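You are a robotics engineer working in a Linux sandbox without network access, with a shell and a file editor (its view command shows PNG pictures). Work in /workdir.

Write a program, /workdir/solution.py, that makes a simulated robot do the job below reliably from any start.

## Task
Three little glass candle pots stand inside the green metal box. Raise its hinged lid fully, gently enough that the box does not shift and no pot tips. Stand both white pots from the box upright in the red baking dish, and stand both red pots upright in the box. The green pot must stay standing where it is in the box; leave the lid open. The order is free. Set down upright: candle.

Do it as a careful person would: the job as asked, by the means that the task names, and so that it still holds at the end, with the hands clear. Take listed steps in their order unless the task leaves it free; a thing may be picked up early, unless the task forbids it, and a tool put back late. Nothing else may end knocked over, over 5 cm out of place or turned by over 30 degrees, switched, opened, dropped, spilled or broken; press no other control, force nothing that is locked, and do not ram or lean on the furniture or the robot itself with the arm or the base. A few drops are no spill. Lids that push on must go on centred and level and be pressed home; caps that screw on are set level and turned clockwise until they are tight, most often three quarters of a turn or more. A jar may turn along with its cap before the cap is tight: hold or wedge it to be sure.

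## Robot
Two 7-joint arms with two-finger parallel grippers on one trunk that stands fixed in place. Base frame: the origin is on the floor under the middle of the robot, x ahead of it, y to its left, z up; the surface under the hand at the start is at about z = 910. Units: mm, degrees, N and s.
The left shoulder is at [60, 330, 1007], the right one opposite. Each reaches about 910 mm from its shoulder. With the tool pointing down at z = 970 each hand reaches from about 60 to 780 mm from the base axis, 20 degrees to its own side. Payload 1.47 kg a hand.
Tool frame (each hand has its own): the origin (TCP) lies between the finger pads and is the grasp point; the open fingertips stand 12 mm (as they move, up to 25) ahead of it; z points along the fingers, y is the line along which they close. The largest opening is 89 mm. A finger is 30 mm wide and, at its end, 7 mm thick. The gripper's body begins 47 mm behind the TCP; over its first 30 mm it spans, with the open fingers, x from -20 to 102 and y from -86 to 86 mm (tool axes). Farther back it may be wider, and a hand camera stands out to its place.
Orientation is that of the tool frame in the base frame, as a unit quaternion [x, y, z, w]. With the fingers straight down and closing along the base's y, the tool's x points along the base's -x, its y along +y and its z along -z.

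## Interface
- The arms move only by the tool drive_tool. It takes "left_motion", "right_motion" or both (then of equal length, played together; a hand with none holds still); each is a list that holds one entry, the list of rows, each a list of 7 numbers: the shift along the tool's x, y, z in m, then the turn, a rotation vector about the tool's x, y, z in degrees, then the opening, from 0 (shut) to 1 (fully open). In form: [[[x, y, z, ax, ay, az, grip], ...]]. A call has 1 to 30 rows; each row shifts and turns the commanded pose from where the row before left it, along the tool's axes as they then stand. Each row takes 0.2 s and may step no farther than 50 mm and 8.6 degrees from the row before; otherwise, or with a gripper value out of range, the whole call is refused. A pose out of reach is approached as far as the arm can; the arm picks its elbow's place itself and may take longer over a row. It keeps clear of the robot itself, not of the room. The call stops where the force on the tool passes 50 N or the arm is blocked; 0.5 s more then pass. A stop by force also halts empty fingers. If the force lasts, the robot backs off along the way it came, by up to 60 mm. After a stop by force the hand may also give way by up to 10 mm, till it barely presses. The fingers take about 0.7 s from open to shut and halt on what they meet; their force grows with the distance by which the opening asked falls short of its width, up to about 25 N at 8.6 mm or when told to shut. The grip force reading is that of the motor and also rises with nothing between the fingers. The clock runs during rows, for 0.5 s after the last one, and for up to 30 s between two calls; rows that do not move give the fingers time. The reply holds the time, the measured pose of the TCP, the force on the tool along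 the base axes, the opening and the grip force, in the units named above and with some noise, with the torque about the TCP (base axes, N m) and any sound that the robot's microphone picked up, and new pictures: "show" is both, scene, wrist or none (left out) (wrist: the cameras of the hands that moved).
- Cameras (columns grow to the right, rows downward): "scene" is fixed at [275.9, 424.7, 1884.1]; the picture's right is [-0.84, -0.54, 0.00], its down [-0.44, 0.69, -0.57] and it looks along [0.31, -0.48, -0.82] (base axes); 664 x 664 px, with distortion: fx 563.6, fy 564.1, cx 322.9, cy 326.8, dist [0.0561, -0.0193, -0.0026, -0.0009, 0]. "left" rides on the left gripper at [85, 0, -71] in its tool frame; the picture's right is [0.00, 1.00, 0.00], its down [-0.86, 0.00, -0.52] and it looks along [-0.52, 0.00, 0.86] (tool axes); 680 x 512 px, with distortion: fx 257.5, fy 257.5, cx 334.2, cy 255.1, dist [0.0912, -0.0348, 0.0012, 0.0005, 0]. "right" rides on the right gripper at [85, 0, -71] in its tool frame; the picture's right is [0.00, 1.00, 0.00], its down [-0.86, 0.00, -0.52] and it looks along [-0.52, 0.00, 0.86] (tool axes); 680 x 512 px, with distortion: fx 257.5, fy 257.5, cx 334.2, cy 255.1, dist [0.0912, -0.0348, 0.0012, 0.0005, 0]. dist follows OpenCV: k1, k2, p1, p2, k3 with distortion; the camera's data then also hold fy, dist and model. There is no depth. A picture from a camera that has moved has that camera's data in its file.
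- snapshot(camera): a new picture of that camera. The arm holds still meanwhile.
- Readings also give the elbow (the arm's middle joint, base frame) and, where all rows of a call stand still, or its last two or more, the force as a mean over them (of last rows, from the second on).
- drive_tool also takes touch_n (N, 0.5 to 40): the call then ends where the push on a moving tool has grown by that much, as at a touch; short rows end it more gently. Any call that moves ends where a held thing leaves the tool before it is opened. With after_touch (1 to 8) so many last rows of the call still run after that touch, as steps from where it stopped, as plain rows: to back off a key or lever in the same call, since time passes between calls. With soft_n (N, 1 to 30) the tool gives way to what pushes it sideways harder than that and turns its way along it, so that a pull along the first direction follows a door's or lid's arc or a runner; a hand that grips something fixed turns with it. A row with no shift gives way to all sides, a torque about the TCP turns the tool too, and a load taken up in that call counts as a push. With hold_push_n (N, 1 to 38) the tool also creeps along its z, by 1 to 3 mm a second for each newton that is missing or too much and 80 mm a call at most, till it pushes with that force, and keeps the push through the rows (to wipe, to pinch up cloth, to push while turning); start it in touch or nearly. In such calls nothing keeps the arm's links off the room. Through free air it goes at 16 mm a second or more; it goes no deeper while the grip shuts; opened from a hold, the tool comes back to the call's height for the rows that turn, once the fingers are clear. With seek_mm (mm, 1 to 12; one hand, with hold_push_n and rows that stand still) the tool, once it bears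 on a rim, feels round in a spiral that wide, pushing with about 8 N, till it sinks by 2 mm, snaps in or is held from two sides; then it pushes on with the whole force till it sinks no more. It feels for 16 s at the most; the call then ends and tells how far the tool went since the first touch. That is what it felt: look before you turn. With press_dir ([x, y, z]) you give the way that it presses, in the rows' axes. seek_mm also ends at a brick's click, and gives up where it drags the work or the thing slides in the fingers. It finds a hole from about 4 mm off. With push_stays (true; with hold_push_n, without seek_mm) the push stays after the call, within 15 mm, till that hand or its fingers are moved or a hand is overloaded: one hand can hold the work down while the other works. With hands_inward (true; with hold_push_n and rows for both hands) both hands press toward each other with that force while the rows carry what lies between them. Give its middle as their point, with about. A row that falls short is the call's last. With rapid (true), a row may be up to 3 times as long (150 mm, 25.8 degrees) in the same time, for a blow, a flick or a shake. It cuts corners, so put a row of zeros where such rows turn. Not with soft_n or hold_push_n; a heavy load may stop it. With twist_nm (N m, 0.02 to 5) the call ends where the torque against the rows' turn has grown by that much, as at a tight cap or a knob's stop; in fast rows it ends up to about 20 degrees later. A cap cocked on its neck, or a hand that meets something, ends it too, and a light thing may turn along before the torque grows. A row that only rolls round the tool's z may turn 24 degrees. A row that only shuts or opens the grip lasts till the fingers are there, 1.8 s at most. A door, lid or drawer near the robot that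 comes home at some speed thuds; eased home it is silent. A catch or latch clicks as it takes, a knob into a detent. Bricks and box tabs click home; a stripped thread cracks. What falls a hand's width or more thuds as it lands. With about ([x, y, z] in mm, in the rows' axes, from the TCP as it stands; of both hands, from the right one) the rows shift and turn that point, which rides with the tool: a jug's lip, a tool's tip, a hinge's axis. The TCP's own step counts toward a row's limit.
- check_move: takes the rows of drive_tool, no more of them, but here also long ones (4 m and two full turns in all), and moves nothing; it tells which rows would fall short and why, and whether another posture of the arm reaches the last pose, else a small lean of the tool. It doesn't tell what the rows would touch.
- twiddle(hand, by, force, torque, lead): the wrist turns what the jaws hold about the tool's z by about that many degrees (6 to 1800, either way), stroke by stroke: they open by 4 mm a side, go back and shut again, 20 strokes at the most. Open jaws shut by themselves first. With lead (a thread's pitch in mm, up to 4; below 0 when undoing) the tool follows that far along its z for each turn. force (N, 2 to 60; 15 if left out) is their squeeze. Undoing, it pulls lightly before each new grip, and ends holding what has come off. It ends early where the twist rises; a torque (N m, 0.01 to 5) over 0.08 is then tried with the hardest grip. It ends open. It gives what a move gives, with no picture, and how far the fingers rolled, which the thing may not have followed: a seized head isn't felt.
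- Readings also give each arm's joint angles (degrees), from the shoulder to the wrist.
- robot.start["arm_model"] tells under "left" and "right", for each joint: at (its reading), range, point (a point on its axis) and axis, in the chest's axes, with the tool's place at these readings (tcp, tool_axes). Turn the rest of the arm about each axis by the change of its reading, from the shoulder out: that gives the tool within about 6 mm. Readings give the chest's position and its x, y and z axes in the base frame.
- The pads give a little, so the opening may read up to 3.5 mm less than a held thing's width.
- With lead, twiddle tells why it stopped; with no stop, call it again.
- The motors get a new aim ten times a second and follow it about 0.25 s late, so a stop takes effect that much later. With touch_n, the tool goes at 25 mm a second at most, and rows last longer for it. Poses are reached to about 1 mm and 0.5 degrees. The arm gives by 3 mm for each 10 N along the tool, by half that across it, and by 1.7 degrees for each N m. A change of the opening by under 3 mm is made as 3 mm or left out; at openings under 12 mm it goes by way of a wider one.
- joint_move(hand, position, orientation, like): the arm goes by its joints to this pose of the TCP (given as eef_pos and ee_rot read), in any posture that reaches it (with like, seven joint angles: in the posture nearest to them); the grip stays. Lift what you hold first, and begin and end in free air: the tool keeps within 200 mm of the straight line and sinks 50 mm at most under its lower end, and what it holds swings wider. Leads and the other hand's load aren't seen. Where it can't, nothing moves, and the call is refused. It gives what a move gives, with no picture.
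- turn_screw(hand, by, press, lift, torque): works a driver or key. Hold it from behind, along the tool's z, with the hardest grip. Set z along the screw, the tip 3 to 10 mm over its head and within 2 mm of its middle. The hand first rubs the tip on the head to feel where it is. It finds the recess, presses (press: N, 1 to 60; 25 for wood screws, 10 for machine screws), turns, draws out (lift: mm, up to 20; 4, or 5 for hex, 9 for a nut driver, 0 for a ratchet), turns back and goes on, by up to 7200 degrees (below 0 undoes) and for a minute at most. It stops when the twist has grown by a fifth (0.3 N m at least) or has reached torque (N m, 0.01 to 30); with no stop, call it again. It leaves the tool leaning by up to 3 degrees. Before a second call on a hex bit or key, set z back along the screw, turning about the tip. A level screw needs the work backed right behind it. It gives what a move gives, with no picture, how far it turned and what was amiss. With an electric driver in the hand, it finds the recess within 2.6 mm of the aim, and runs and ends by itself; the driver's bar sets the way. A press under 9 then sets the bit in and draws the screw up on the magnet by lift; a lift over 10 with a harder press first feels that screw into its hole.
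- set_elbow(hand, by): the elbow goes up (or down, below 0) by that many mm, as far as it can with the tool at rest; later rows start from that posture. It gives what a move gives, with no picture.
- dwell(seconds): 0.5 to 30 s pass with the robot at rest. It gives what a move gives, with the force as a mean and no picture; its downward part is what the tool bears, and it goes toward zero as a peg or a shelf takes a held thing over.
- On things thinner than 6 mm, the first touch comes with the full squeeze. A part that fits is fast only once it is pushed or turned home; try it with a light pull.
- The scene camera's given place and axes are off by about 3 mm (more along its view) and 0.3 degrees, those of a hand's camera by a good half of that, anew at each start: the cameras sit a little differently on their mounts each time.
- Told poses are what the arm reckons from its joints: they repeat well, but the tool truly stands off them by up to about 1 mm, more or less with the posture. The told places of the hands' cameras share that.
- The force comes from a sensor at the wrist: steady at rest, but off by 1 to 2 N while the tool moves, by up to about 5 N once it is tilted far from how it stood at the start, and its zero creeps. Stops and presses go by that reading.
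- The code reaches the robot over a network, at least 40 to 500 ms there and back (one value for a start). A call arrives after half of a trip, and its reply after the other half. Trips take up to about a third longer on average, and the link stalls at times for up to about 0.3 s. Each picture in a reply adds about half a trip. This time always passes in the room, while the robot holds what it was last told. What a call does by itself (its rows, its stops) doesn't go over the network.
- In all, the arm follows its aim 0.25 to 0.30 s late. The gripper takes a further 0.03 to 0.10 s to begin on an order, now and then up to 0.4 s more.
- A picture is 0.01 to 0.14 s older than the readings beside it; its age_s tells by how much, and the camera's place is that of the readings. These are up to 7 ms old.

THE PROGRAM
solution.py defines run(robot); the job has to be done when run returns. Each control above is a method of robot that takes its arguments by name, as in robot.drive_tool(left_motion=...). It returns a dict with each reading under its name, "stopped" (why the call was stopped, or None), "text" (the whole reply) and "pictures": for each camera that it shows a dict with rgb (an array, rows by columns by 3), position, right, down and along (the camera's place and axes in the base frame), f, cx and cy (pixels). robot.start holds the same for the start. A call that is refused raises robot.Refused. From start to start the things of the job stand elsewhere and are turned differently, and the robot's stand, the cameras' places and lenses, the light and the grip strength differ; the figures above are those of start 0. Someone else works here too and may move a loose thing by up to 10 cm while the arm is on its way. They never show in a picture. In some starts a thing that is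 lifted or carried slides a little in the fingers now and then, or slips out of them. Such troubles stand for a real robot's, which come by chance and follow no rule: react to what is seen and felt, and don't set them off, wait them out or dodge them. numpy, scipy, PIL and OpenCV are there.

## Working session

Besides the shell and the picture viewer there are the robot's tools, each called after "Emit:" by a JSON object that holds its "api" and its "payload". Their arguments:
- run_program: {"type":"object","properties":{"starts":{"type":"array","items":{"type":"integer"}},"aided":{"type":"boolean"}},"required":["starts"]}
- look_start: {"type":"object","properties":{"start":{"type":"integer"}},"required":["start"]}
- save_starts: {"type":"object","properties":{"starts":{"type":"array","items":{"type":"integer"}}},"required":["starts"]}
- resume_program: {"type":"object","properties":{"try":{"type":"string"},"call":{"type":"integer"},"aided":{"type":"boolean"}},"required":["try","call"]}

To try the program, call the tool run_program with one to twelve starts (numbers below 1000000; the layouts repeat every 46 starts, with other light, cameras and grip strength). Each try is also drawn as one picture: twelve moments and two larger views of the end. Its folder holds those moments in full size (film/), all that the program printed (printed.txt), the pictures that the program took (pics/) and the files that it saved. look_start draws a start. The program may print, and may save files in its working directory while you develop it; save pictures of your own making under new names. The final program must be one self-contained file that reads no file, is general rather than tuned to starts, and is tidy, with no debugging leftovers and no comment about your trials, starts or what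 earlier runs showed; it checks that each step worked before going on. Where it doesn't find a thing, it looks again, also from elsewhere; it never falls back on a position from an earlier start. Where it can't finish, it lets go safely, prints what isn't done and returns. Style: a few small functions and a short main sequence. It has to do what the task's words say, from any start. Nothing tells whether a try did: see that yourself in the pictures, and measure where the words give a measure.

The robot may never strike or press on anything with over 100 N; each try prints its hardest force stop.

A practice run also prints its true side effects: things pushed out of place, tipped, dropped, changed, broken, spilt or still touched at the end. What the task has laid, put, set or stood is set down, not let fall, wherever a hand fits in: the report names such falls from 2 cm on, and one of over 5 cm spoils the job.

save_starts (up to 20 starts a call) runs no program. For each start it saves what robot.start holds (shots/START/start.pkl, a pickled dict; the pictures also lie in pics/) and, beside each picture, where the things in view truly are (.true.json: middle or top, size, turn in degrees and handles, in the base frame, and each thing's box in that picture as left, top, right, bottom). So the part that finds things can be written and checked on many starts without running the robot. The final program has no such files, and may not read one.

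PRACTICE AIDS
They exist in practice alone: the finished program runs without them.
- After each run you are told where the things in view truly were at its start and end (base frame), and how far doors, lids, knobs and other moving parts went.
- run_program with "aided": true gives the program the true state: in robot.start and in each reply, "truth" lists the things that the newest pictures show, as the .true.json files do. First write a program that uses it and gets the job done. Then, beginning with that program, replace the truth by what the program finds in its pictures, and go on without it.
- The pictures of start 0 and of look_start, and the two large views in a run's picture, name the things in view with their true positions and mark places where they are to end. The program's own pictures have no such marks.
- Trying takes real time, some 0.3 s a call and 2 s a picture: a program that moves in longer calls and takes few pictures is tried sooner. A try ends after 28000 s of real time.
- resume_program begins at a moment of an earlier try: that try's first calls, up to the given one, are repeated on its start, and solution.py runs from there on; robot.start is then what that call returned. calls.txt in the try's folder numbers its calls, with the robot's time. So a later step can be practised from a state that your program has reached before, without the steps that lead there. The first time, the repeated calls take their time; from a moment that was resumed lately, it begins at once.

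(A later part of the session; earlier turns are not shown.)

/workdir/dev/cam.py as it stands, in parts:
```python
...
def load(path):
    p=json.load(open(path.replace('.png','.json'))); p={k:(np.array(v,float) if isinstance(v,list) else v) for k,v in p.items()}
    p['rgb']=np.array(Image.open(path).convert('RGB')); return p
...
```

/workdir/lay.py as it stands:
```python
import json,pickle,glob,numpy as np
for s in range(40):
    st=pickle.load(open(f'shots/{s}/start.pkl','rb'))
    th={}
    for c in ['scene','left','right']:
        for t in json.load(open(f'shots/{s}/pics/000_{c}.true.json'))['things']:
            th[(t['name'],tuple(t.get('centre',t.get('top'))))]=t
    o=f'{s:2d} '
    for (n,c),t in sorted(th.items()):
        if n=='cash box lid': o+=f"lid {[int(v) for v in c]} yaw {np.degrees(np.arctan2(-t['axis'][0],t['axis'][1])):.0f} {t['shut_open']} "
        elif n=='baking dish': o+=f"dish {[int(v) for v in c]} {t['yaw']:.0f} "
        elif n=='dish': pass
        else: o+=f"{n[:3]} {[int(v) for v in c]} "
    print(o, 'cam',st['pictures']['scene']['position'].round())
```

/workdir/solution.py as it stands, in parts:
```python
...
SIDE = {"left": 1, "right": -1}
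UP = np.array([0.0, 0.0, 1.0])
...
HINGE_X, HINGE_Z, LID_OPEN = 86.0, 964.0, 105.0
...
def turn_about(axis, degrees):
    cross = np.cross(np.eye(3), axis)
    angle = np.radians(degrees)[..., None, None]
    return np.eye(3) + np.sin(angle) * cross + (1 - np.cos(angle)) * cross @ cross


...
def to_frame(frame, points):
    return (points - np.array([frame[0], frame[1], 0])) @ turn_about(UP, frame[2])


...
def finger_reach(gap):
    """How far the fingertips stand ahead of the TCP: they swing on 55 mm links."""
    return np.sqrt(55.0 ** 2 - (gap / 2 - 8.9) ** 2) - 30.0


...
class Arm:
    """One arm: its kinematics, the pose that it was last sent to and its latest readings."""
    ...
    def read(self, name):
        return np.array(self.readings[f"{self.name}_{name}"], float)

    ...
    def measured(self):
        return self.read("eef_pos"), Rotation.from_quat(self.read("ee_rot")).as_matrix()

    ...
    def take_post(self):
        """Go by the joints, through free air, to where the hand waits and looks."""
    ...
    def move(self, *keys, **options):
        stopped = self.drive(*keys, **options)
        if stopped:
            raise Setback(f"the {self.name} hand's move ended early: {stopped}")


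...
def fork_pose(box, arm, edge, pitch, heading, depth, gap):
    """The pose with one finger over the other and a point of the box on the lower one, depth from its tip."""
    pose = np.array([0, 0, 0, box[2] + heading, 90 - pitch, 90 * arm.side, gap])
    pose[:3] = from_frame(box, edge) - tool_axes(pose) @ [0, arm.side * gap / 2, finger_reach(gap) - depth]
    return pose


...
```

```bash
cd /workdir && ls runs/009_start2 runs/009_start2/pics | head -60 && cat runs/009_start2/printed.txt | cut -c1-260 && cat dev/e2.py && cat runs/005_start0/printed.txt | cut -c1-220 | head -70
```

```text
runs/009_start2:
calls.txt
film
film.png
look001.pkl
look002.pkl
look003.pkl
look004.pkl
look005.pkl
look006.pkl
look007.pkl
look008.pkl
look009.pkl
look010.pkl
look011.pkl
look012.pkl
look013.pkl
look014.pkl
pics
printed.txt
solution.py

runs/009_start2/pics:
000_left.json
000_left.png
000_right.json
000_right.png
000_scene.json
000_scene.png
006_left.json
006_left.png
007_right.json
007_right.png
011_left.json
011_left.png
015_left.json
015_left.png
025_left.json
025_left.png
026_right.json
026_right.png
030_left.json
030_left.png
034_left.json
034_left.png
044_left.json
044_left.png
045_right.json
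045_right.png
049_left.json
049_left.png
053_left.json
053_left.png
063_left.json
063_left.png
064_right.json
064_right.png
#1 4s take_post l [ 440.2  320.  1229.6] F[0.2, -0.7, 0.1] g89.0/0 q[ 11 -49  -9 134   0  48  -9]   
#2 5s take_post l [ 440.1  320.1 1230.4] F[0.4, -0.8, 0.3] g89.0/0 q[ 12 -49  -9 134   0  48 -10]   
#3 8s take_post r [ 439.7 -320.4 1229.5] F[0.6, -0.5, 0.8] g89.0/0 q[ 11 -49  -9 134   0  48 -10]   
#4 9s take_post r [ 440.  -319.2 1230.6] F[0.9, -0.6, 0.8] g89.0/0 q[ 11 -49  -9 134   0  49 -10]   
WORLD box [604.   0.  -0.] lid 0.0 dish [ 542. -316.  157.] wall 798.0 [('red', [787.0, 146.0, 910.0], ''), ('white', [588.0, 374.0, 910.0], '')]
STEP raise_lid left [(-27, 35, 40, np.float64(-0.0), 90)] 3.2s
#7 16s raise_lid/travel l [ 542.3   -0.9 1090.2] F[0.1, -0.2, 0.1] g89.0/0 q[  1   3  40 104 -28  53  54]   [(-0.0, [690.0, 0.0])]
#8 17s raise_lid/look_at_box l [ 542.2   -0.2 1090.4] F[0.1, -0.4, 0.3] g89.0/0 q[  1   3  40 104 -28  53  54]   [(-0.0, [690.0, 0.0])]
#10 21s raise_lid/travel l [ 508.4  -27.1 1083.6] F[0.3, -0.9, 0.3] g80.0/0 q[  5  -6  42 120 -60  39  -2]   [(-0.0, [690.0, 0.0])]
#11 23s raise_lid l [ 507.9  -27.2 1013.5] F[0.3, -0.9, 0.2] g80.0/0 q[  5   1  43 124 -75  39  13]   [(-0.0, [690.0, 0.0])]
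#13 25s raise_lid l [529.1 -27.6 999.7] F[0.4, -0.8, 0.3] g80.0/0 q[  5   6  42 121 -80  40  15]   [(-0.0, [690.0, 0.0])]
#14 30s raise_lid l [ 534.1  -27.5 1040. ] F[0.4, -0.7, 0.0] g80.0/0 q[  4   2  42 118 -69  39   4]   [(-0.0, [693.0, 0.0])]
#15 34s raise_lid l [ 507.8  -27.7 1014. ] F[0.5, -0.7, 0.1] g80.0/0 q[  5   1  43 124 -75  39  13]   [(-0.0, [694.0, 0.0])]
the lid did not come up with the finger
#16 35s  l [ 507.8  -27.7 1014.2] F[0.4, -0.8, -0.1] g80.0/0 q[  5   1  43 124 -75  39  13]   
#17 37s  l [ 507.2  -27.5 1051.3] F[0.5, -0.8, -0.1] g80.0/0 q[  6  -3  42 122 -67  39   5]   
#18 40s go_home/travel l [ 439.3  320.7 1231.3] F[0.1, -0.8, 0.1] g89.0/0 q[ 15 -50 -11 134  -4  49  -7]   
WORLD box [608.   -0.9   0.6] lid 0.0 dish [ 542. -316.  157.] wall 798.0 [('red', [787.0, 146.0, 910.0], ''), ('red', [588.0, 374.0, 910.0], '')]
STEP raise_lid left [(27, 35, 52, np.float64(-0.0), 90)] 3.3s
#21 47s raise_lid/travel l [ 546.2   -1.5 1090.6] F[0.2, -0.2, 0.0] g89.0/0 q[  7   4  34 102 -28  53  53]   [(-0.0, [694.0, 0.0])]
#22 48s raise_lid/look_at_box l [ 546.2   -1.1 1090.8] F[0.1, -0.1, 0.3] g89.0/0 q[  7   4  34 102 -27  53  53]   [(-0.0, [694.0, 0.0])]
#24 53s raise_lid/travel l [ 511.4   25.7 1083.3] F[0.5, -1.1, 0.1] g80.0/0 q[  8 -13  32 128 -58  32  -6]   [(-0.0, [694.0, 0.0])]
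#25 55s raise_lid l [ 511.5   25.  1013.8] F[0.3, -0.8, 0.2] g80.0/0 q[  5  -7  36 131 -74  30  12]   [(-0.0, [694.0, 0.0])]
#27 57s raise_lid l [532.1  25.4 999.2] F[0.3, -0.9, 0.3] g80.0/0 q[  4  -2  36 129 -80  31  15]   [(-0.0, [694.0, 0.0])]
#28 61s raise_lid l [ 538.1   24.8 1040.5] F[0.2, -0.7, 0.1] g80.0/0 q[  4  -5  34 126 -65  30   0]   [(-0.0, [697.0, 0.0])]
#29 66s raise_lid l [ 511.2   24.7 1014.1] F[0.3, -0.6, -0.1] g80.0/0 q[  5  -7  35 131 -74  30  11]   [(-0.0, [698.0, 0.0])]
the lid did not come up with the finger
#30 67s  l [ 511.5   24.9 1014. ] F[0.6, -0.7, -0.2] g80.0/0 q[  5  -7  35 131 -74  30  11]   
#31 68s  l [ 511.    25.1 1051.6] F[0.5, -0.8, -0.1] g80.0/0 q[  7 -11  33 130 -65  30   1]   
#32 72s go_home/travel l [ 439.5  320.2 1231.2] F[0.2, -0.8, -0.1] g89.0/0 q[ 17 -50 -12 134  -5  49  -6]   
WORLD box [612.   0.  -0.] lid 0.0 dish [ 542. -316.  157.] wall 800.0 [('red', [787.0, 146.0, 910.0], ''), ('white', [588.0, 374.0, 910.0], '')]
STEP raise_lid left [(-27, 35, 40, np.float64(-0.0), 90)] 3.2s
#35 79s raise_lid/travel l [ 549.7   -0.7 1091. ] F[-0.1, -0.3, -0.1] g89.0/0 q[ 10   4  31 102 -28  53  53]   [(-0.0, [698.0, 0.0])]
#36 80s raise_lid/look_at_box l [ 549.6   -0.3 1091.1] F[0.3, -0.5, -0.1] g89.0/0 q[ 10   4  31 102 -27  53  53]   [(-0.0, [698.0, 0.0])]
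#38 84s raise_lid/travel l [ 515.6  -27.4 1084.7] F[0.3, -0.6, 0.0] g80.0/0 q[ 13  -4  34 119 -63  40  -1]   [(-0.0, [698.0, 0.0])]
#39 86s raise_lid l [ 515.1  -27.5 1014.7] F[0.2, -0.5, -0.1] g80.0/0 q[ 13   2  35 123 -76  39  13]   [(-0.0, [698.0, 0.0])]
#41 88s raise_lid l [536.1 -27.  999.5] F[0.2, -0.7, -0.1] g80.0/0 q[ 12   6  34 120 -80  39  16]   [(-0.0, [698.0, 0.0])]
#42 93s raise_lid l [ 542.   -27.8 1041.1] F[0.3, -0.8, 0.2] g80.0/0 q[ 12   3  34 117 -69  39   4]   [(-0.0, [701.0, 0.0])]
#43 97s raise_lid l [ 515.3  -27.9 1014.9] F[0.5, -0.5, -0.2] g80.0/0 q[ 13   2  34 123 -76  39  13]   [(-0.0, [702.0, 0.0])]
the lid did not come up with the finger
#44 98s  l [ 515.5  -27.7 1014.7] F[0.5, -0.7, 0.0] g80.0/0 q[ 13   2  34 123 -76  39  13]   
#45 100s  l [ 515.4  -27.5 1052.5] F[0.4, -0.6, -0.1] g80.0/0 q[ 13  -2  34 121 -68  39   5]   
#46 104s go_home/travel l [ 439.6  320.  1232.3] F[0.2, -0.9, 0.3] g89.0/0 q[ 20 -50 -14 133  -8  49  -3]   
WORLD box [616.   -0.9   0.6] lid 0.0 dish [ 542. -316.  157.] wall 798.0 [('red', [787.0, 146.0, 910.0], ''), ('white', [588.0, 374.0, 910.0], '')]
Traceback (most recent call last):
  File "solution.py", line 723, in run
    _run(_Logged(robot))
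    ~~~~^^^^^^^^^^^^^^^^
  File "solution.py", line 630, in run
    step, arguments = next_step(arms, world)
                      ~~~~~~~~~^^^^^^^^^^^^^
  File "solution.py", line 719, in next_step
    step, a = _next(arms, world)
              ~~~~~^^^^^^^^^^^^^
  File "solution.py", line 610, in next_step
    raise Setback("no way to raise the lid")
<run_path>.Setback: no way to raise the lid
def run(robot):
    x = X(robot); h='left'
    lid = thing(robot.start,'cash box lid')[0]
    pv = np.array(lid['pivot'])
    def lidpt(th,a,b,dy):
        t=np.radians(th)
        return pv+[-a*np.cos(t)+b*np.sin(t),dy,a*np.sin(t)+b*np.cos(t)]
    def tcp(tip,pitch):
        R=orient(0,90-pitch,-90)
        return tip-R@[0,44.4,12],R
    dy=28
    x.go(h,[([pv[0]-250,pv[1]+dy,1150],orient(0,20,-90))])
    x.go(h,[tcp(lidpt(0,195,0,dy),40)],show='wrist',still=2)
    x.go(h,[tcp(lidpt(0,182,-7,dy),40)],step=5,still=2)
    x.go(h,[tcp(lidpt(0,171,-7,dy),40)],step=3,still=2,show='wrist')
    for th in (1,3,6,10):
        x.go(h,[tcp(lidpt(th,171,-7,dy),40)],step=3,still=3,show='wrist' if th in(3,10) else 'none')
    x.go(h,[tcp(lidpt(14,160,-12,dy),40)],step=5,still=3)
    for th in (20,30,40):
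        x.go(h,[tcp(lidpt(th-5,160,-8,dy),40),tcp(lidpt(th,160,-5,dy),40)],step=5,still=3)
    x.snap('left')
    x.go(h,[tcp(lidpt(35,160,-5,dy),40),tcp(lidpt(30,160,-5,dy),40)],step=5,still=3,show='wrist')
    for th in (40,50,60,70,75,80,85,90,95,100):
        x.go(h,[tcp(lidpt(th-2.5,155,-3,dy),40+max(0,th-42.5)*.4),tcp(lidpt(th,155,-3,dy),40+max(0,th-40)*.4)],step=5,still=3,show='wrist' if th in (60,80,100) else 'none')
    x.snap('scene')
left t 3.0 at [ 468.2   27.9 1150.7] err [ 0.2 -0.1  0.7] 0.16 F [-0.1, -0.4, 0.3] gap 88.8 0.1 stop None q [26.4, -6.0, 14.8, 98.8, -12.2, 72.1, -46.5]
   lid -0.0 [718.0, 0.0, 964.0] [0.0, 1.0, 0.0] [[545.0, 0.0, 970.0]]
left t 4.8 at [ 542.    28.5 1005.5] err [-0.3  0.5 -0.2] 0.09 F [0.2, -0.2, -0.4] gap 88.8 0.1 stop None q [18.6, -1.1, 18.6, 126.3, -69.2, 29.4, 2.6]
   lid -0.0 [718.0, 0.0, 964.0] [0.0, 1.0, 0.0] [[545.0, 0.0, 970.0]]
left t 6.4 at [555.5  28.1 998.1] err [ 0.2  0.1 -0.6] 0.09 F [0.1, 0.0, -0.4] gap 88.8 0.0 stop None q [18.1, 1.6, 18.2, 124.4, -71.4, 29.0, 3.8]
   lid -0.0 [718.0, 0.0, 964.0] [0.0, 1.0, 0.0] [[545.0, 0.0, 970.0]]
left t 8.2 at [566.1  27.9 998.9] err [-0.2 -0.1  0.2] 0.09 F [0.2, 0.0, -0.3] gap 88.8 0.1 stop None q [17.8, 3.1, 17.9, 122.6, -71.5, 28.8, 3.0]
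   lid -0.0 [718.0, 0.0, 964.0] [0.0, 1.0, 0.0] [[545.0, 0.0, 970.0]]
left t 9.6 at [ 566.7   27.4 1001.3] err [ 0.4 -0.6 -0.4] 0.65 F [0.0, 0.0, -0.2] gap 88.8 0.2 stop None q [17.8, 3.1, 18.0, 122.2, -69.9, 29.2, 2.0]
   lid -0.0 [718.0, 0.0, 964.0] [0.0, 1.0, 0.0] [[545.0, 0.0, 970.0]]
left t 11.3 at [ 565.8   28.8 1007.7] err [-0.4  0.8  0. ] 0.42 F [-2.3, 0.4, -4.3] gap 88.8 0.6 stop None q [17.8, 2.2, 18.0, 122.5, -70.0, 29.2, 1.2]
   lid 1.0 [719.0, 0.0, 964.0] [0.0, 1.0, 0.0] [[546.0, 1.0, 974.0]]
left t 13.4 at [ 566.1   27.6 1016.8] err [-0.5 -0.4  0.2] 0.27 F [-0.7, 1.1, -2.4] gap 88.8 0.1 stop None q [17.7, 1.6, 18.1, 121.9, -66.8, 29.5, -1.7]
   lid 4.0 [719.0, 0.0, 964.0] [0.0, 1.0, 0.0] [[546.0, 1.0, 982.0]]
left t 15.3 at [ 567.4   28.  1028.4] err [-0.3  0.  -0.1] 0.35 F [-1.5, -1.3, -2.0] gap 88.8 0.0 stop None q [17.7, 0.8, 18.1, 121.2, -64.1, 29.9, -4.5]
   lid 7.8 [719.0, 0.0, 964.0] [0.0, 1.0, 0.0] [[548.0, 1.0, 994.0]]
left t 17.2 at [ 578.8   28.5 1032.3] err [-0.4  0.5 -0.5] 0.27 F [-3.1, 0.2, -1.7] gap 88.8 0.1 stop None q [17.3, 2.2, 17.7, 119.4, -64.6, 29.6, -5.0]
   lid 11.0 [721.0, 0.0, 964.0] [0.01, 1.0, 0.0] [[552.0, 1.0, 1003.0]]
left t 19.5 at [ 586.4   27.7 1056.6] err [ 1.1 -0.3  0.8] 0.41 F [-0.7, 0.8, -1.9] gap 88.8 0.3 stop None q [17.1, 1.7, 17.8, 116.9, -60.2, 30.9, -10.1]
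   lid 19.4 [721.0, 0.0, 964.0] [0.01, 1.0, 0.0] [[560.0, 1.0, 1027.0]]
left t 21.9 at [ 595.6   27.6 1081. ] err [-0.7 -0.4 -0.4] 0.32 F [-0.7, -1.2, -2.0] gap 88.8 0.2 stop None q [17.0, 1.8, 17.9, 113.3, -54.3, 32.9, -16.8]
   lid 28.0 [721.0, 0.0, 964.0] [0.01, 1.0, 0.0] [[571.0, 1.0, 1051.0]]
left t 24.5 at [ 611.8   27.8 1105.3] err [ 0.2 -0.2  0.6] 0.46 F [-1.0, -0.1, -1.2] gap 88.8 0.2 stop None q [16.8, 3.4, 17.9, 108.3, -51.8, 35.4, -20.9]
   lid 37.8 [721.0, 0.0, 964.0] [0.01, 1.0, 0.0] [[588.0, 1.0, 1075.0]]
   lid 37.8 [721.0, 0.0, 964.0] [0.01, 1.0, 0.0] [[588.0, 1.0, 1075.0]]
left t 27.0 at [ 596.4   28.2 1081. ] err [ 0.1  0.2 -0.4] 0.17 F [-0.6, 0.3, -1.8] gap 88.8 0.0 stop None q [16.9, 1.8, 17.8, 113.4, -54.9, 32.6, -16.3]
   lid 28.2 [721.0, 0.0, 964.0] [0.01, 1.0, 0.0] [[571.0, 1.0, 1051.0]]
left t 29.6 at [ 616.2   28.2 1103. ] err [-0.5  0.2 -0.1] 0.16 F [-0.7, 0.7, -1.2] gap 88.8 0.4 stop None q [16.5, 4.0, 17.7, 108.0, -51.5, 34.4, -21.4]
   lid 38.2 [721.0, 0.0, 964.0] [0.01, 1.0, 0.0] [[589.0, 1.0, 1076.0]]
left t 32.2 at [ 638.5   28.3 1121.7] err [0.2 0.3 0.6] 0.3 F [-0.6, 0.1, -0.9] gap 88.8 0.6 stop None q [15.7, 8.2, 18.4, 99.1, -42.2, 39.9, -31.7]
   lid 48.0 [721.0, 0.0, 964.0] [0.01, 1.0, 0.0] [[610.0, 1.0, 1097.0]]
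left t 34.8 at [ 662.8   28.1 1135.3] err [-0.1  0.1 -0.1] 0.18 F [-0.4, 0.2, -0.6] gap 88.8 0.8 stop None q [15.2, 14.0, 19.2, 88.4, -36.5, 46.6, -39.7]
   lid 57.3 [721.0, 0.0, 964.0] [0.01, 1.0, 0.0] [[633.0, 0.0, 1113.0]]
left t 37.4 at [ 689.7   28.1 1145.2] err [-0.1  0.1 -0.2] 0.66 F [-0.2, -0.2, -0.4] gap 88.8 0.0 stop None q [15.4, 21.3, 19.8, 75.6, -32.6, 54.1, -45.5]
   lid 66.8 [721.0, 0.0, 964.0] [0.01, 1.0, 0.0] [[659.0, 0.0, 1126.0]]
left t 39.4 at [ 704.2   27.5 1148.9] err [ 0.3 -0.5  0.2] 0.55 F [0.0, -0.3, -0.1] gap 88.8 0.1 stop None q [16.8, 27.0, 19.8, 65.4, -31.8, 60.8, -49.0]
   lid 71.6 [721.0, 0.0, 964.0] [0.01, 1.0, 0.0] [[672.0, 0.0, 1131.0]]
left t 41.3 at [ 718.    28.  1150.6] err [-0.2  0.  -0.3] 0.26 F [-0.2, -0.1, -0.2] gap 88.8 0.0 stop None q [17.4, 31.9, 20.0, 56.9, -30.5, 64.9, -52.1]
   lid 76.3 [721.0, 0.0, 964.0] [0.01, 1.0, 0.0] [[686.0, 0.0, 1134.0]]
left t 43.4 at [ 733.    28.3 1151.9] err [0.2 0.3 0. ] 0.41 F [0.2, -0.1, -0.1] gap 88.8 0.1 stop None q [19.7, 39.3, 19.4, 43.8, -30.1, 71.2, -55.0]
   lid 105.0 [721.0, 0.0, 964.0] [0.01, 1.0, 0.0] [[772.0, -1.0, 1130.0]]
left t 44.7 at [ 740.1   28.5 1151.5] err [-7.4  0.5 -0.1] 0.75 F [0.3, -0.1, 0.3] gap 88.8 0.0 stop None q [25.0, 50.1, 14.5, 23.2, -27.0, 80.5, -60.1]
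   lid 105.0 [721.0, 0.0, 964.0] [0.01, 1.0, 0.0] [[772.0, -1.0, 1130.0]]
left t 45.5 at [ 740.    28.4 1151.2] err [-22.1   0.4   1.1] 2.75 F [0.2, -0.2, -0.1] gap 88.8 0.2 stop None q [25.0, 50.1, 14.5, 23.2, -27.0, 80.6, -60.1]
   lid 105.0 [721.0, 0.0, 964.0] [0.01, 1.0, 0.0] [[772.0, -1.0, 1130.0]]
left t 46.3 at [ 740.2   28.5 1150.9] err [-36.4   0.5   3.5] 4.75 F [0.1, -0.2, -0.2] gap 88.8 0.1 stop None q [25.7, 52.1, 14.0, 19.6, -26.8, 82.0, -60.8]
   lid 105.0 [721.0, 0.0, 964.0] [0.01, 1.0, 0.0] [[772.0, -1.0, 1130.0]]
   lid 105.0 [721.0, 0.0, 964.0] [0.01, 1.0, 0.0] [[772.0, -1.0, 1130.0]]
```

View /workdir/runs/009_start2/film.png

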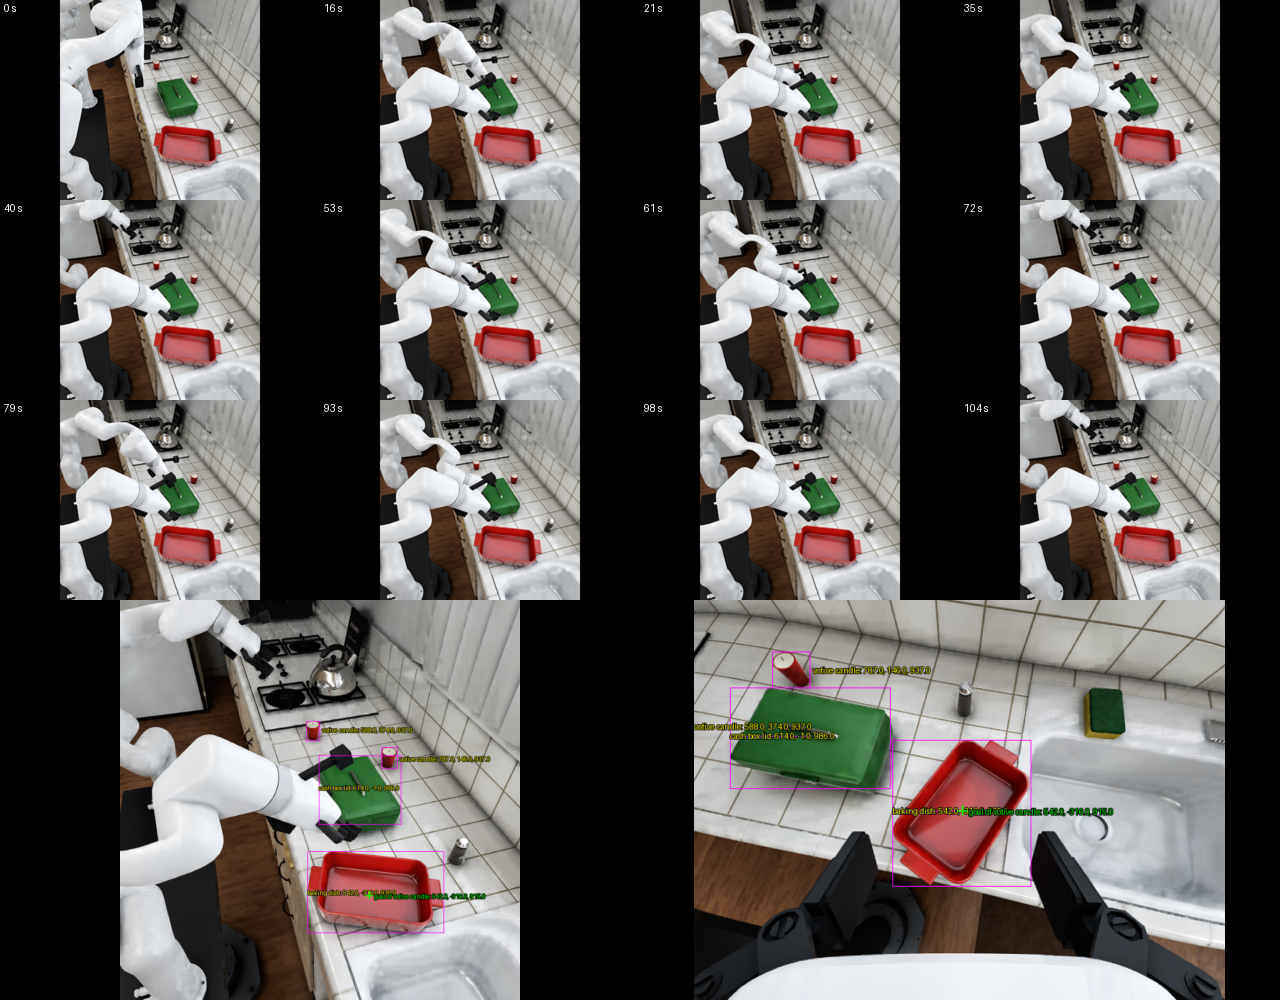

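```bash
cd /workdir && cat > dev/exp_base.py <<'EOF'

np.set_printoptions(precision=1, suppress=True, linewidth=200)
def setup(robot):
    readings = dict(robot.start)
    arms = [Arm(robot, name, readings) for name in SIDE]
    arms[0].other, arms[1].other = arms[1], arms[0]
    for arm in arms: arm.take_post()
    return arms
def lid_of(arm):
    return [t for t in arm.readings['truth'] if t['name']=='cash box lid'][0]
def box_of(arm):
    t=lid_of(arm); yaw=np.degrees(np.arctan2(-t['axis'][0],t['axis'][1]))
    return np.r_[(np.array(t['pivot'])-turn_about(UP,yaw)@[86,0,0])[:2],yaw]
def snap(arm, cam=None):
    r=arm.robot.snapshot(camera=cam or arm.name); arm.readings['truth']=r['truth']; return r
def show(arm, box, tag=''):
    p,R=arm.measured(); g=arm.read('finger_gap')
    tip=to_frame(box,p+R@[0,arm.side*g/2,finger_reach(g)])
    t=lid_of(arm)
    extra=[l for l in arm.readings['text'].split('\n') if 'sound' in l.lower() or 'hear' in l.lower()]
    print(f"{tag} t{arm.readings['time']:.0f} tip a={HINGE_X-tip[0]:.1f} y={tip[1]:.1f} z={tip[2]:.1f} F{arm.read('ft_force')} M{arm.read('moment').round(2).tolist()} g{g} lid {t['now']} piv {t['pivot']} ax {t['axis']} h {t['handles']}", extra or '')
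EOF
cat > dev/e5.py <<'EOF'
def run(robot):
    arms=setup(robot); arm=arms[0]; snap(arm); box=box_of(arm); print(lid_of(arm))
    def at(a,z,pitch=35,side=-27,gap=80): return fork_pose(box,arm,np.array([HINGE_X-a,side,z]),pitch,0,0,gap)
    arm.move(at(200,1050),at(200,975),at(182,958),step=25,rest=3); snap(arm); show(arm,box)
    for a in np.arange(176,164,-1.0):
        arm.move(at(a,958),rest=3); show(arm,box,'in')
        if arm.read('ft_force')[0]<-1.2: break
    a+=1.5
    arm.move(at(a,958),rest=3); show(arm,box,'back')
    for z in np.arange(959.5,985,1.5):
        arm.move(at(a-(z-960)**2/350,z),rest=3); show(arm,box,'up')
    snap(arm)
EOF
python - <<'EOF'
import json;print([t for t in json.load(open('/workdir/shots/2/pics/000_scene.true.json'))['things'] if 'lid' in t['name']])
EOF
cat src/[123]*.py dev/exp_base.py dev/e5.py > solution.py
```

```text
[{'name': 'cash box lid', 'centre': [602.0, 0.0, 986.0], 'handles': [[517.0, 0.0, 970.0]], 'moves': 'turns', 'axis': [0.0, 1.0, 0.0], 'pivot': [690.0, 0.0, 964.0], 'now': -0.0, 'shut_open': [0.0, 105.0], 'box': [322, 259, 459, 376]}]
```

Emit:
{"api": "run_program", "payload": {"starts": [2], "aided": true}}

```text
start 2: the program ran to its end; ended at 58 s after 38 calls; force stops 0; side effects: none; picture: runs/010_start2/film.png
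truly, at the start (base frame, mm): cash box lid middle [602.0, 0.0, 986.0], turned to -0.0 degrees (shut 0.0, open 105.0); dish top [542.0, -316.0, 915.0], turned 157.0 degrees; votive candle middle [787.0, 146.0, 937.0], turned -14.0 degrees; votive candle middle [588.0, 374.0, 937.0], turned -13.0 degrees; baking dish middle [542.0, -316.0, 939.0], turned 157.0 degrees; cash box middle [604.0, 0.0, 936.0], turned -90.0 degrees
truly, at the end (base frame, mm): cash box lid middle [608.0, 0.0, 986.0], turned to -0.0 degrees (shut 0.0, open 105.0); dish top [542.0, -316.0, 915.0], turned 157.0 degrees; votive candle middle [787.0, 146.0, 937.0], turned -14.0 degrees; votive candle middle [588.0, 374.0, 937.0], turned -13.0 degrees; cash box middle [610.0, 0.0, 936.0], turned -89.0 degrees; baking dish middle [542.0, -316.0, 939.0], turned 157.0 degrees; pull-out bread board middle [634.0, 160.0, 777.0], slid to 0.0 (shut 0.0, open 300.0); pepper shaker middle [794.0, -270.0, 948.0], turned 0.0 degrees; utensil drawer middle [590.0, 125.0, 674.0], slid to 0.0 (shut 0.0, open 390.0)
truly, parts that move: cash box lid turns from 0 (shut) to 105 (open) degrees: -0 at the start, -0 to 0.1 on the way, -0 at the end; pull-out bread board slides from 0 (shut) to 300 (open) mm: 0 at the start, 0 to 0 on the way, 0 at the end; utensil drawer slides from 0 (shut) to 390 (open) mm: 0 at the start, 0 to 0 on the way, 0 at the end
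tip a=168.6 y=-27.4 z=961.4 F[ 0.  -0.8 -1.4] M[0.06, 0.05, 0.13] g80.0 lid -0.0 piv [690.0, 0.0, 964.0] ax [0.0, 1.0, 0.0] h [[517.0, 0.0, 970.0]] 
up t38 tip a=168.7 y=-27.7 z=961.9 F[-0.7 -1.2 -5.3] M[0.0, -0.01, 0.16] g80.3 lid 0.1 piv [690.0, 0.0, 964.0] ax [0.0, 1.0, 0.0] h [[517.0, 0.0, 971.0]] 
up t39 tip a=168.5 y=-27.5 z=963.9 F[-0.2 -1.1 -6.6] M[-0.03, -0.04, 0.13] g80.6 lid 0.1 piv [691.0, 0.0, 964.0] ax [0.0, 1.0, 0.0] h [[518.0, 0.0, 972.0]] 
up t41 tip a=168.1 y=-27.5 z=965.5 F[ 0.  -1.  -6.9] M[-0.04, -0.07, 0.12] g80.6 lid 0.1 piv [691.0, 0.0, 964.0] ax [0.0, 1.0, 0.0] h [[518.0, 0.0, 974.0]] 
up t42 tip a=168.3 y=-27.4 z=966.9 F[-0.5 -1.1 -6.7] M[-0.05, -0.06, 0.12] g80.6 lid 0.1 piv [691.0, 0.0, 964.0] ax [0.0, 1.0, 0.0] h [[519.0, 0.0, 975.0]] 
up t44 tip a=168.2 y=-27.5 z=967.6 F[-0.6 -1.1 -6.6] M[-0.04, -0.06, 0.13] g80.6 lid 0.1 piv [692.0, 0.0, 964.0] ax [0.0, 1.0, 0.0] h [[519.0, 0.0, 975.0]] 
up t45 tip a=167.9 y=-27.6 z=969.3 F[-0.2 -1.2 -6.6] M[-0.04, -0.04, 0.12] g80.6 lid 0.1 piv [692.0, 0.0, 964.0] ax [0.0, 1.0, 0.0] h [[519.0, 0.0, 977.0]] 
up t46 tip a=168.6 y=-27.6 z=971.4 F[-0.8 -1.  -6.4] M[-0.01, 0.01, 0.15] g80.6 lid 0.1 piv [693.0, 0.0, 964.0] ax [0.0, 1.0, 0.0] h [[520.0, 0.0, 978.0]] 
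up t48 tip a=167.9 y=-27.6 z=973.0 F[-0.1 -1.2 -6.6] M[-0.06, -0.04, 0.11] g80.3 lid 0.1 piv [693.0, 0.0, 964.0] ax [0.0, 1.0, 0.0] h [[521.0, 0.0, 980.0]] 
up t49 tip a=168.0 y=-27.7 z=974.7 F[-0.2 -1.1 -6.6] M[-0.05, -0.03, 0.12] g80.3 lid 0.1 piv [694.0, 0.0, 964.0] ax [0.0, 1.0, 0.0] h [[521.0, 0.0, 981.0]] 
up t50 tip a=168.3 y=-27.8 z=975.6 F[-0.9 -1.1 -6.4] M[-0.03, 0.0, 0.13] g80.6 lid 0.1 piv [694.0, 0.0, 964.0] ax [0.0, 1.0, 0.0] h [[522.0, 0.0, 981.0]] 
up t52 tip a=168.0 y=-27.7 z=977.3 F[-0.1 -1.3 -6.8] M[-0.04, -0.04, 0.14] g80.6 lid 0.1 piv [694.0, 0.0, 964.0] ax [0.0, 1.0, 0.0] h [[522.0, 0.0, 983.0]] 
up t53 tip a=167.5 y=-27.5 z=978.8 F[-0.2 -1.1 -6.6] M[-0.02, 0.0, 0.13] g80.6 lid 0.1 piv [695.0, 0.0, 964.0] ax [0.0, 1.0, 0.0] h [[523.0, 0.0, 984.0]] 
up t55 tip a=167.6 y=-27.4 z=980.5 F[-0.1 -0.9 -6.6] M[-0.03, -0.01, 0.12] g80.6 lid 0.1 piv [695.0, 0.0, 964.0] ax [0.0, 1.0, 0.0] h [[523.0, 0.0, 986.0]] 
up t56 tip a=167.2 y=-27.4 z=983.4 F[ 0.3 -0.8  0. ] M[0.06, 0.02, 0.11] g80.0 lid -0.0 piv [696.0, 1.0, 964.0] ax [-0.01, 1.0, 0.0] h [[523.0, -1.0, 970.0]] 
up t58 tip a=167.8 y=-27.5 z=984.3 F[ 0.2 -1.   0. ] M[0.09, 0.0, 0.14] g80.0 lid -0.0 piv [696.0, 1.0, 964.0] ax [-0.01, 1.0, 0.0] h [[523.0, -1.0, 970.0]]
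```

```bash
cd /workdir && cat runs/010_start2/printed.txt | cut -c1-200 | head -24
```

```text
{'name': 'cash box lid', 'centre': [602.0, 0.0, 986.0], 'handles': [[517.0, 0.0, 970.0]], 'moves': 'turns', 'axis': [0.0, 1.0, 0.0], 'pivot': [690.0, 0.0, 964.0], 'now': -0.0, 'shut_open': [0.0, 105.0
 t16 tip a=184.0 y=-28.3 z=958.7 F[ 0.5 -0.8  0.2] M[0.06, 0.07, 0.11] g80.0 lid -0.0 piv [690.0, 0.0, 964.0] ax [0.0, 1.0, 0.0] h [[517.0, 0.0, 970.0]] 
in t17 tip a=178.1 y=-27.7 z=959.0 F[ 0.4 -1.   0.2] M[0.07, 0.05, 0.13] g80.0 lid -0.0 piv [690.0, 0.0, 964.0] ax [0.0, 1.0, 0.0] h [[517.0, 0.0, 970.0]] 
in t19 tip a=176.9 y=-28.1 z=959.0 F[ 0.4 -0.9  0.2] M[0.07, 0.05, 0.12] g80.0 lid -0.0 piv [690.0, 0.0, 964.0] ax [0.0, 1.0, 0.0] h [[517.0, 0.0, 970.0]] 
in t20 tip a=175.7 y=-27.5 z=959.0 F[ 0.5 -1.   0.3] M[0.08, 0.07, 0.13] g80.0 lid -0.0 piv [690.0, 0.0, 964.0] ax [0.0, 1.0, 0.0] h [[517.0, 0.0, 970.0]] 
in t21 tip a=174.8 y=-27.8 z=959.2 F[ 0.2 -0.8  0.3] M[0.06, 0.04, 0.1] g80.0 lid -0.0 piv [690.0, 0.0, 964.0] ax [0.0, 1.0, 0.0] h [[517.0, 0.0, 970.0]] 
in t23 tip a=174.8 y=-27.7 z=959.1 F[ 0.2 -0.7  0.3] M[0.05, 0.04, 0.09] g80.0 lid -0.0 piv [690.0, 0.0, 964.0] ax [0.0, 1.0, 0.0] h [[517.0, 0.0, 970.0]] 
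in t24 tip a=173.5 y=-28.1 z=958.9 F[ 0.1 -1.   0.3] M[0.08, 0.04, 0.12] g80.0 lid -0.0 piv [690.0, 0.0, 964.0] ax [0.0, 1.0, 0.0] h [[517.0, 0.0, 970.0]] 
in t26 tip a=172.1 y=-27.4 z=959.3 F[ 0.3 -1.   0.2] M[0.08, 0.05, 0.13] g80.0 lid -0.0 piv [690.0, 0.0, 964.0] ax [0.0, 1.0, 0.0] h [[517.0, 0.0, 970.0]] 
in t27 tip a=171.4 y=-27.6 z=959.0 F[ 0.3 -0.9  0.2] M[0.07, 0.04, 0.12] g80.0 lid -0.0 piv [690.0, 0.0, 964.0] ax [0.0, 1.0, 0.0] h [[517.0, 0.0, 970.0]] 
in t28 tip a=170.4 y=-27.9 z=958.9 F[ 0.5 -1.   0. ] M[0.08, 0.03, 0.13] g80.0 lid -0.0 piv [690.0, 0.0, 964.0] ax [0.0, 1.0, 0.0] h [[517.0, 0.0, 970.0]] 
in t30 tip a=169.3 y=-28.2 z=958.9 F[ 0.1 -1.   0.2] M[0.08, 0.03, 0.12] g80.0 lid -0.0 piv [690.0, 0.0, 964.0] ax [0.0, 1.0, 0.0] h [[517.0, 0.0, 970.0]] 
in t31 tip a=168.4 y=-27.6 z=959.3 F[-0.2 -1.3  0.1] M[0.06, 0.07, 0.13] g80.0 lid -0.0 piv [690.0, 0.0, 964.0] ax [0.0, 1.0, 0.0] h [[517.0, 0.0, 970.0]] 
in t32 tip a=168.3 y=-27.6 z=959.4 F[-1.8  0.   0.3] M[0.13, 0.13, 0.15] g80.3 lid -0.0 piv [690.0, 0.0, 964.0] ax [0.0, 1.0, 0.0] h [[517.0, 0.0, 970.0]] 
back t34 tip a=168.4 y=-27.6 z=959.3 F[-0.1 -0.7 -0.1] M[0.06, 0.08, 0.11] g80.0 lid -0.0 piv [690.0, 0.0, 964.0] ax [0.0, 1.0, 0.0] h [[517.0, 0.0, 970.0]] 
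up t35 tip a=168.6 y=-27.5 z=960.9 F[-0.2 -0.7  0.2] M[0.06, 0.06, 0.1] g80.0 lid -0.0 piv [690.0, 0.0, 964.0] ax [0.0, 1.0, 0.0] h [[517.0, 0.0, 970.0]] 
up t37 tip a=168.6 y=-27.4 z=961.4 F[ 0.  -0.8 -1.4] M[0.06, 0.05, 0.13] g80.0 lid -0.0 piv [690.0, 0.0, 964.0] ax [0.0, 1.0, 0.0] h [[517.0, 0.0, 970.0]] 
up t38 tip a=168.7 y=-27.7 z=961.9 F[-0.7 -1.2 -5.3] M[0.0, -0.01, 0.16] g80.3 lid 0.1 piv [690.0, 0.0, 964.0] ax [0.0, 1.0, 0.0] h [[517.0, 0.0, 971.0]] 
up t39 tip a=168.5 y=-27.5 z=963.9 F[-0.2 -1.1 -6.6] M[-0.03, -0.04, 0.13] g80.6 lid 0.1 piv [691.0, 0.0, 964.0] ax [0.0, 1.0, 0.0] h [[518.0, 0.0, 972.0]] 
up t41 tip a=168.1 y=-27.5 z=965.5 F[ 0.  -1.  -6.9] M[-0.04, -0.07, 0.12] g80.6 lid 0.1 piv [691.0, 0.0, 964.0] ax [0.0, 1.0, 0.0] h [[518.0, 0.0, 974.0]] 
up t42 tip a=168.3 y=-27.4 z=966.9 F[-0.5 -1.1 -6.7] M[-0.05, -0.06, 0.12] g80.6 lid 0.1 piv [691.0, 0.0, 964.0] ax [0.0, 1.0, 0.0] h [[519.0, 0.0, 975.0]] 
up t44 tip a=168.2 y=-27.5 z=967.6 F[-0.6 -1.1 -6.6] M[-0.04, -0.06, 0.13] g80.6 lid 0.1 piv [692.0, 0.0, 964.0] ax [0.0, 1.0, 0.0] h [[519.0, 0.0, 975.0]] 
up t45 tip a=167.9 y=-27.6 z=969.3 F[-0.2 -1.2 -6.6] M[-0.04, -0.04, 0.12] g80.6 lid 0.1 piv [692.0, 0.0, 964.0] ax [0.0, 1.0, 0.0] h [[519.0, 0.0, 977.0]] 
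up t46 tip a=168.6 y=-27.6 z=971.4 F[-0.8 -1.  -6.4] M[-0.01, 0.01, 0.15] g80.6 lid 0.1 piv [693.0, 0.0, 964.0] ax [0.0, 1.0, 0.0] h [[520.0, 0.0, 978.0]] 
```

```bash
cd /workdir && cat > dev/e6.py <<'EOF'
def run(robot):
    arms=setup(robot); snap(arms[0]); box=box_of(arms[0]); arm=arms[0] if box[1]>-30 else arms[1]; print(box, arm.name)
    def at(a,z,pitch=35,side=27*arm.side,gap=80): return fork_pose(box,arm,np.array([HINGE_X-a,side,z]),pitch,0,0,gap)
    arm.move(at(200,1080),at(200,975),at(182,957),step=25,rest=3); snap(arm)
    arm.move(at(168.7,957),step=3,rest=3); show(arm,box); F0=arm.read('ft_force')
    out=[]
    for z in np.arange(959,972,1.0):
        arm.move(at(168.7,z),rest=2); t=lid_of(arm); F=arm.read('ft_force')-F0
        out.append(f"{-F[2]:.1f}@{t['now']}/{t['handles'][0][2]:.0f}")
    print(' '.join(out)); show(arm,box)
EOF
cat src/[123]*.py dev/exp_base.py dev/e6.py > solution.py; python lay.py 2>/dev/null | head -45 | cut -c1-200
```

```text
 0 dish [509, -330, 939] -171 lid [630, 0, 986] yaw -0 [0.0, 105.0] vot [725, 281, 937] vot [861, 195, 937]  cam [ 276.  425. 1884.]
 1 lid [648, -123, 986] yaw -0 [0.0, 105.0] vot [549, 292, 937] vot [889, 230, 937]  cam [ 309. -811. 1660.]
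 2 dish [542, -316, 939] 157 cas [604, 0, 936] lid [602, 0, 986] yaw -0 [0.0, 105.0] vot [588, 374, 937] vot [787, 146, 937]  cam [ 283. -741. 1693.]
 3 dish [500, -284, 939] 0 cas [550, -14, 936] lid [548, -14, 986] yaw -0 [0.0, 105.0] vot [425, 192, 937] vot [768, 331, 937]  cam [ 191.  681. 1756.]
 4 lid [698, 0, 986] yaw -0 [0.0, 105.0] vot [533, 338, 937] vot [912, 210, 937]  cam [ 324. -588. 1848.]
 5 dish [506, -363, 939] 2 cas [550, -133, 936] lid [548, -133, 986] yaw -0 [0.0, 105.0] vot [373, 181, 937] vot [751, 289, 937]  cam [ 490. -702. 1898.]
 6 cas [613, -50, 936] lid [611, -50, 986] yaw -0 [0.0, 105.0] vot [624, 327, 937] vot [719, 325, 937]  cam [ 573. -661. 1906.]
 7 dish [407, -212, 939] 175 cas [585, 50, 936] lid [583, 50, 986] yaw -0 [0.0, 105.0] vot [391, 222, 937] vot [747, 438, 937]  cam [  -38. -1218.  2171.]
 8 lid [583, -50, 986] yaw -0 [0.0, 105.0] vot [690, 183, 937] vot [693, 286, 937]  cam [   88. -1343.  2214.]
 9 dish [550, -332, 939] 0 cas [600, -62, 936] lid [598, -62, 986] yaw -0 [0.0, 105.0] vot [476, 280, 937] vot [711, 230, 937]  cam [ 186.  590. 1697.]
10 dish [530, -285, 939] -176 cas [546, 0, 936] lid [544, 0, 986] yaw -0 [0.0, 105.0] vot [460, 339, 937] vot [625, 378, 937]  cam [ 708. -663. 1724.]
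11 lid [648, 53, 986] yaw -0 [0.0, 105.0] vot [423, 274, 937] vot [783, 157, 937]  cam [ 452. -626. 1872.]
12 cas [600, -46, 936] lid [598, -46, 986] yaw -0 [0.0, 105.0] vot [439, 384, 937] vot [801, 125, 937]  cam [ 735. -580. 1856.]
13 cas [600, 18, 936] lid [598, 18, 986] yaw -0 [0.0, 105.0] vot [386, 294, 937] vot [656, 310, 937]  cam [ 347.  675. 1780.]
14 lid [746, 50, 986] yaw -0 [0.0, 105.0] vot [602, 125, 937] vot [809, 392, 937]  cam [ 400. -617. 1827.]
15 dish [472, -198, 939] 176 lid [598, 80, 986] yaw -0 [0.0, 105.0] vot [664, 260, 937] vot [787, 268, 937]  cam [ 102. -539. 1732.]
16 dish [591, -161, 939] 39 lid [648, 167, 986] yaw -0 [0.0, 105.0] vot [440, 382, 937] vot [535, 387, 937]  cam [ 664. -402. 1866.]
17 dish [444, -242, 939] -85 lid [653, 0, 986] yaw -0 [0.0, 105.0] vot [454, 300, 937] vot [507, 145, 937]  cam [ 723. -721. 2132.]
18 dish [544, -229, 939] -50 cas [550, 178, 936] lid [548, 178, 986] yaw -0 [0.0, 105.0] vot [658, 414, 937] vot [777, 384, 937]  cam [-425. 1065. 2149.]
19 cas [550, 51, 936] lid [548, 51, 986] yaw -0 [0.0, 105.0] vot [359, 164, 937] vot [807, 320, 937]  cam [  84. -778. 1785.]
20 dish [510, -86, 939] 86 lid [700, 50, 986] yaw -0 [0.0, 105.0] vot [703, 267, 937] vot [757, 433, 937]  cam [ 430. -819. 1775.]
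21 dish [473, -246, 939] 3 cas [509, 0, 936] lid [507, 0, 986] yaw -0 [0.0, 105.0] vot [449, 196, 937] vot [655, 317, 937]  cam [ 746. -566. 1784.]
22 dish [565, -325, 939] 167 lid [598, -72, 986] yaw -0 [0.0, 105.0] vot [545, 371, 937] vot [688, 268, 937]  cam [ 243. -776. 1607.]
23 dish [485, -270, 939] 0 cas [535, 0, 936] lid [533, 0, 986] yaw -0 [0.0, 105.0] vot [489, 232, 937] vot [642, 170, 937]  cam [ 189.  629. 2105.]
24 dish [473, -286, 939] 165 cas [566, 0, 936] lid [564, 0, 986] yaw -0 [0.0, 105.0] vot [414, 12, 937] vot [778, 161, 937]  cam [ 349.  599. 1736.]
25 dish [555, -335, 939] 6 lid [648, -74, 986] yaw -0 [0.0, 105.0] vot [468, 384, 937] vot [494, 74, 937]  cam [ 442. -607. 1859.]
26 dish [569, -288, 939] -55 cas [600, 35, 936] lid [598, 35, 986] yaw -0 [0.0, 105.0] vot [378, 234, 937] vot [774, 236, 937]  cam [ 355.  651. 1783.]
27 dish [537, -179, 939] 162 cas [550, 152, 936] lid [548, 152, 986] yaw -0 [0.0, 105.0] vot [335, 415, 937] vot [557, 396, 937]  cam [ 114.  961. 1994.]
28 dish [585, -316, 939] -28 cas [600, 8, 936] lid [598, 8, 986] yaw -0 [0.0, 105.0] vot [411, 175, 937] vot [773, 324, 937]  cam [ 334.  689. 1807.]
29 dish [482, -261, 939] 0 cas [550, -18, 936] lid [548, -18, 986] yaw -0 [0.0, 105.0] vot [580, 417, 937] vot [636, 338, 937]  cam [ 289. -490. 1868.]
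30 dish [492, -370, 939] 115 cas [550, -32, 936] lid [548, -32, 986] yaw -0 [0.0, 105.0] vot [336, 202, 937] vot [699, 106, 937]  cam [  113. -1079.  1960.]
31 cas [600, -47, 936] lid [598, -47, 986] yaw -0 [0.0, 105.0] vot [390, 57, 937] vot [573, 224, 937]  cam [ 727. -597. 1757.]
32 lid [598, -30, 986] yaw -0 [0.0, 105.0] vot [538, 427, 937] vot [828, 334, 937]  cam [ 352. -457. 1923.]
33 cas [600, 20, 936] lid [598, 20, 986] yaw -0 [0.0, 105.0] vot [438, 248, 937] vot [513, 232, 937]  cam [ 328.  517. 1791.]
34 dish [487, -240, 939] 176 cas [559, 0, 936] lid [557, 0, 986] yaw -0 [0.0, 105.0] vot [638, 207, 937] vot [741, 331, 937]  cam [ 726. -796. 2099.]
35 lid [648, -74, 986] yaw -0 [0.0, 105.0] vot [429, 220, 937] vot [911, 193, 937]  cam [ 641. -706. 1878.]
36 lid [631, -50, 986] yaw -0 [0.0, 105.0] vot [420, 112, 937] vot [599, 277, 937]  cam [  303. -1043.  1978.]
37 dish [479, -141, 939] -36 lid [598, 160, 986] yaw -0 [0.0, 105.0] vot [510, 336, 937] vot [659, 383, 937]  cam [ 543. -494. 1840.]
38 dish [471, -326, 939] 14 cas [600, 72, 936] lid [598, 72, 986] yaw -0 [0.0, 105.0] vot [455, 118, 937] vot [740, 270, 937]  cam [ 201.  631. 1733.]
39 lid [624, -50, 986] yaw -0 [0.0, 105.0] vot [556, 337, 937] vot [789, 246, 937]  cam [  356. -1052.  1951.]
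```

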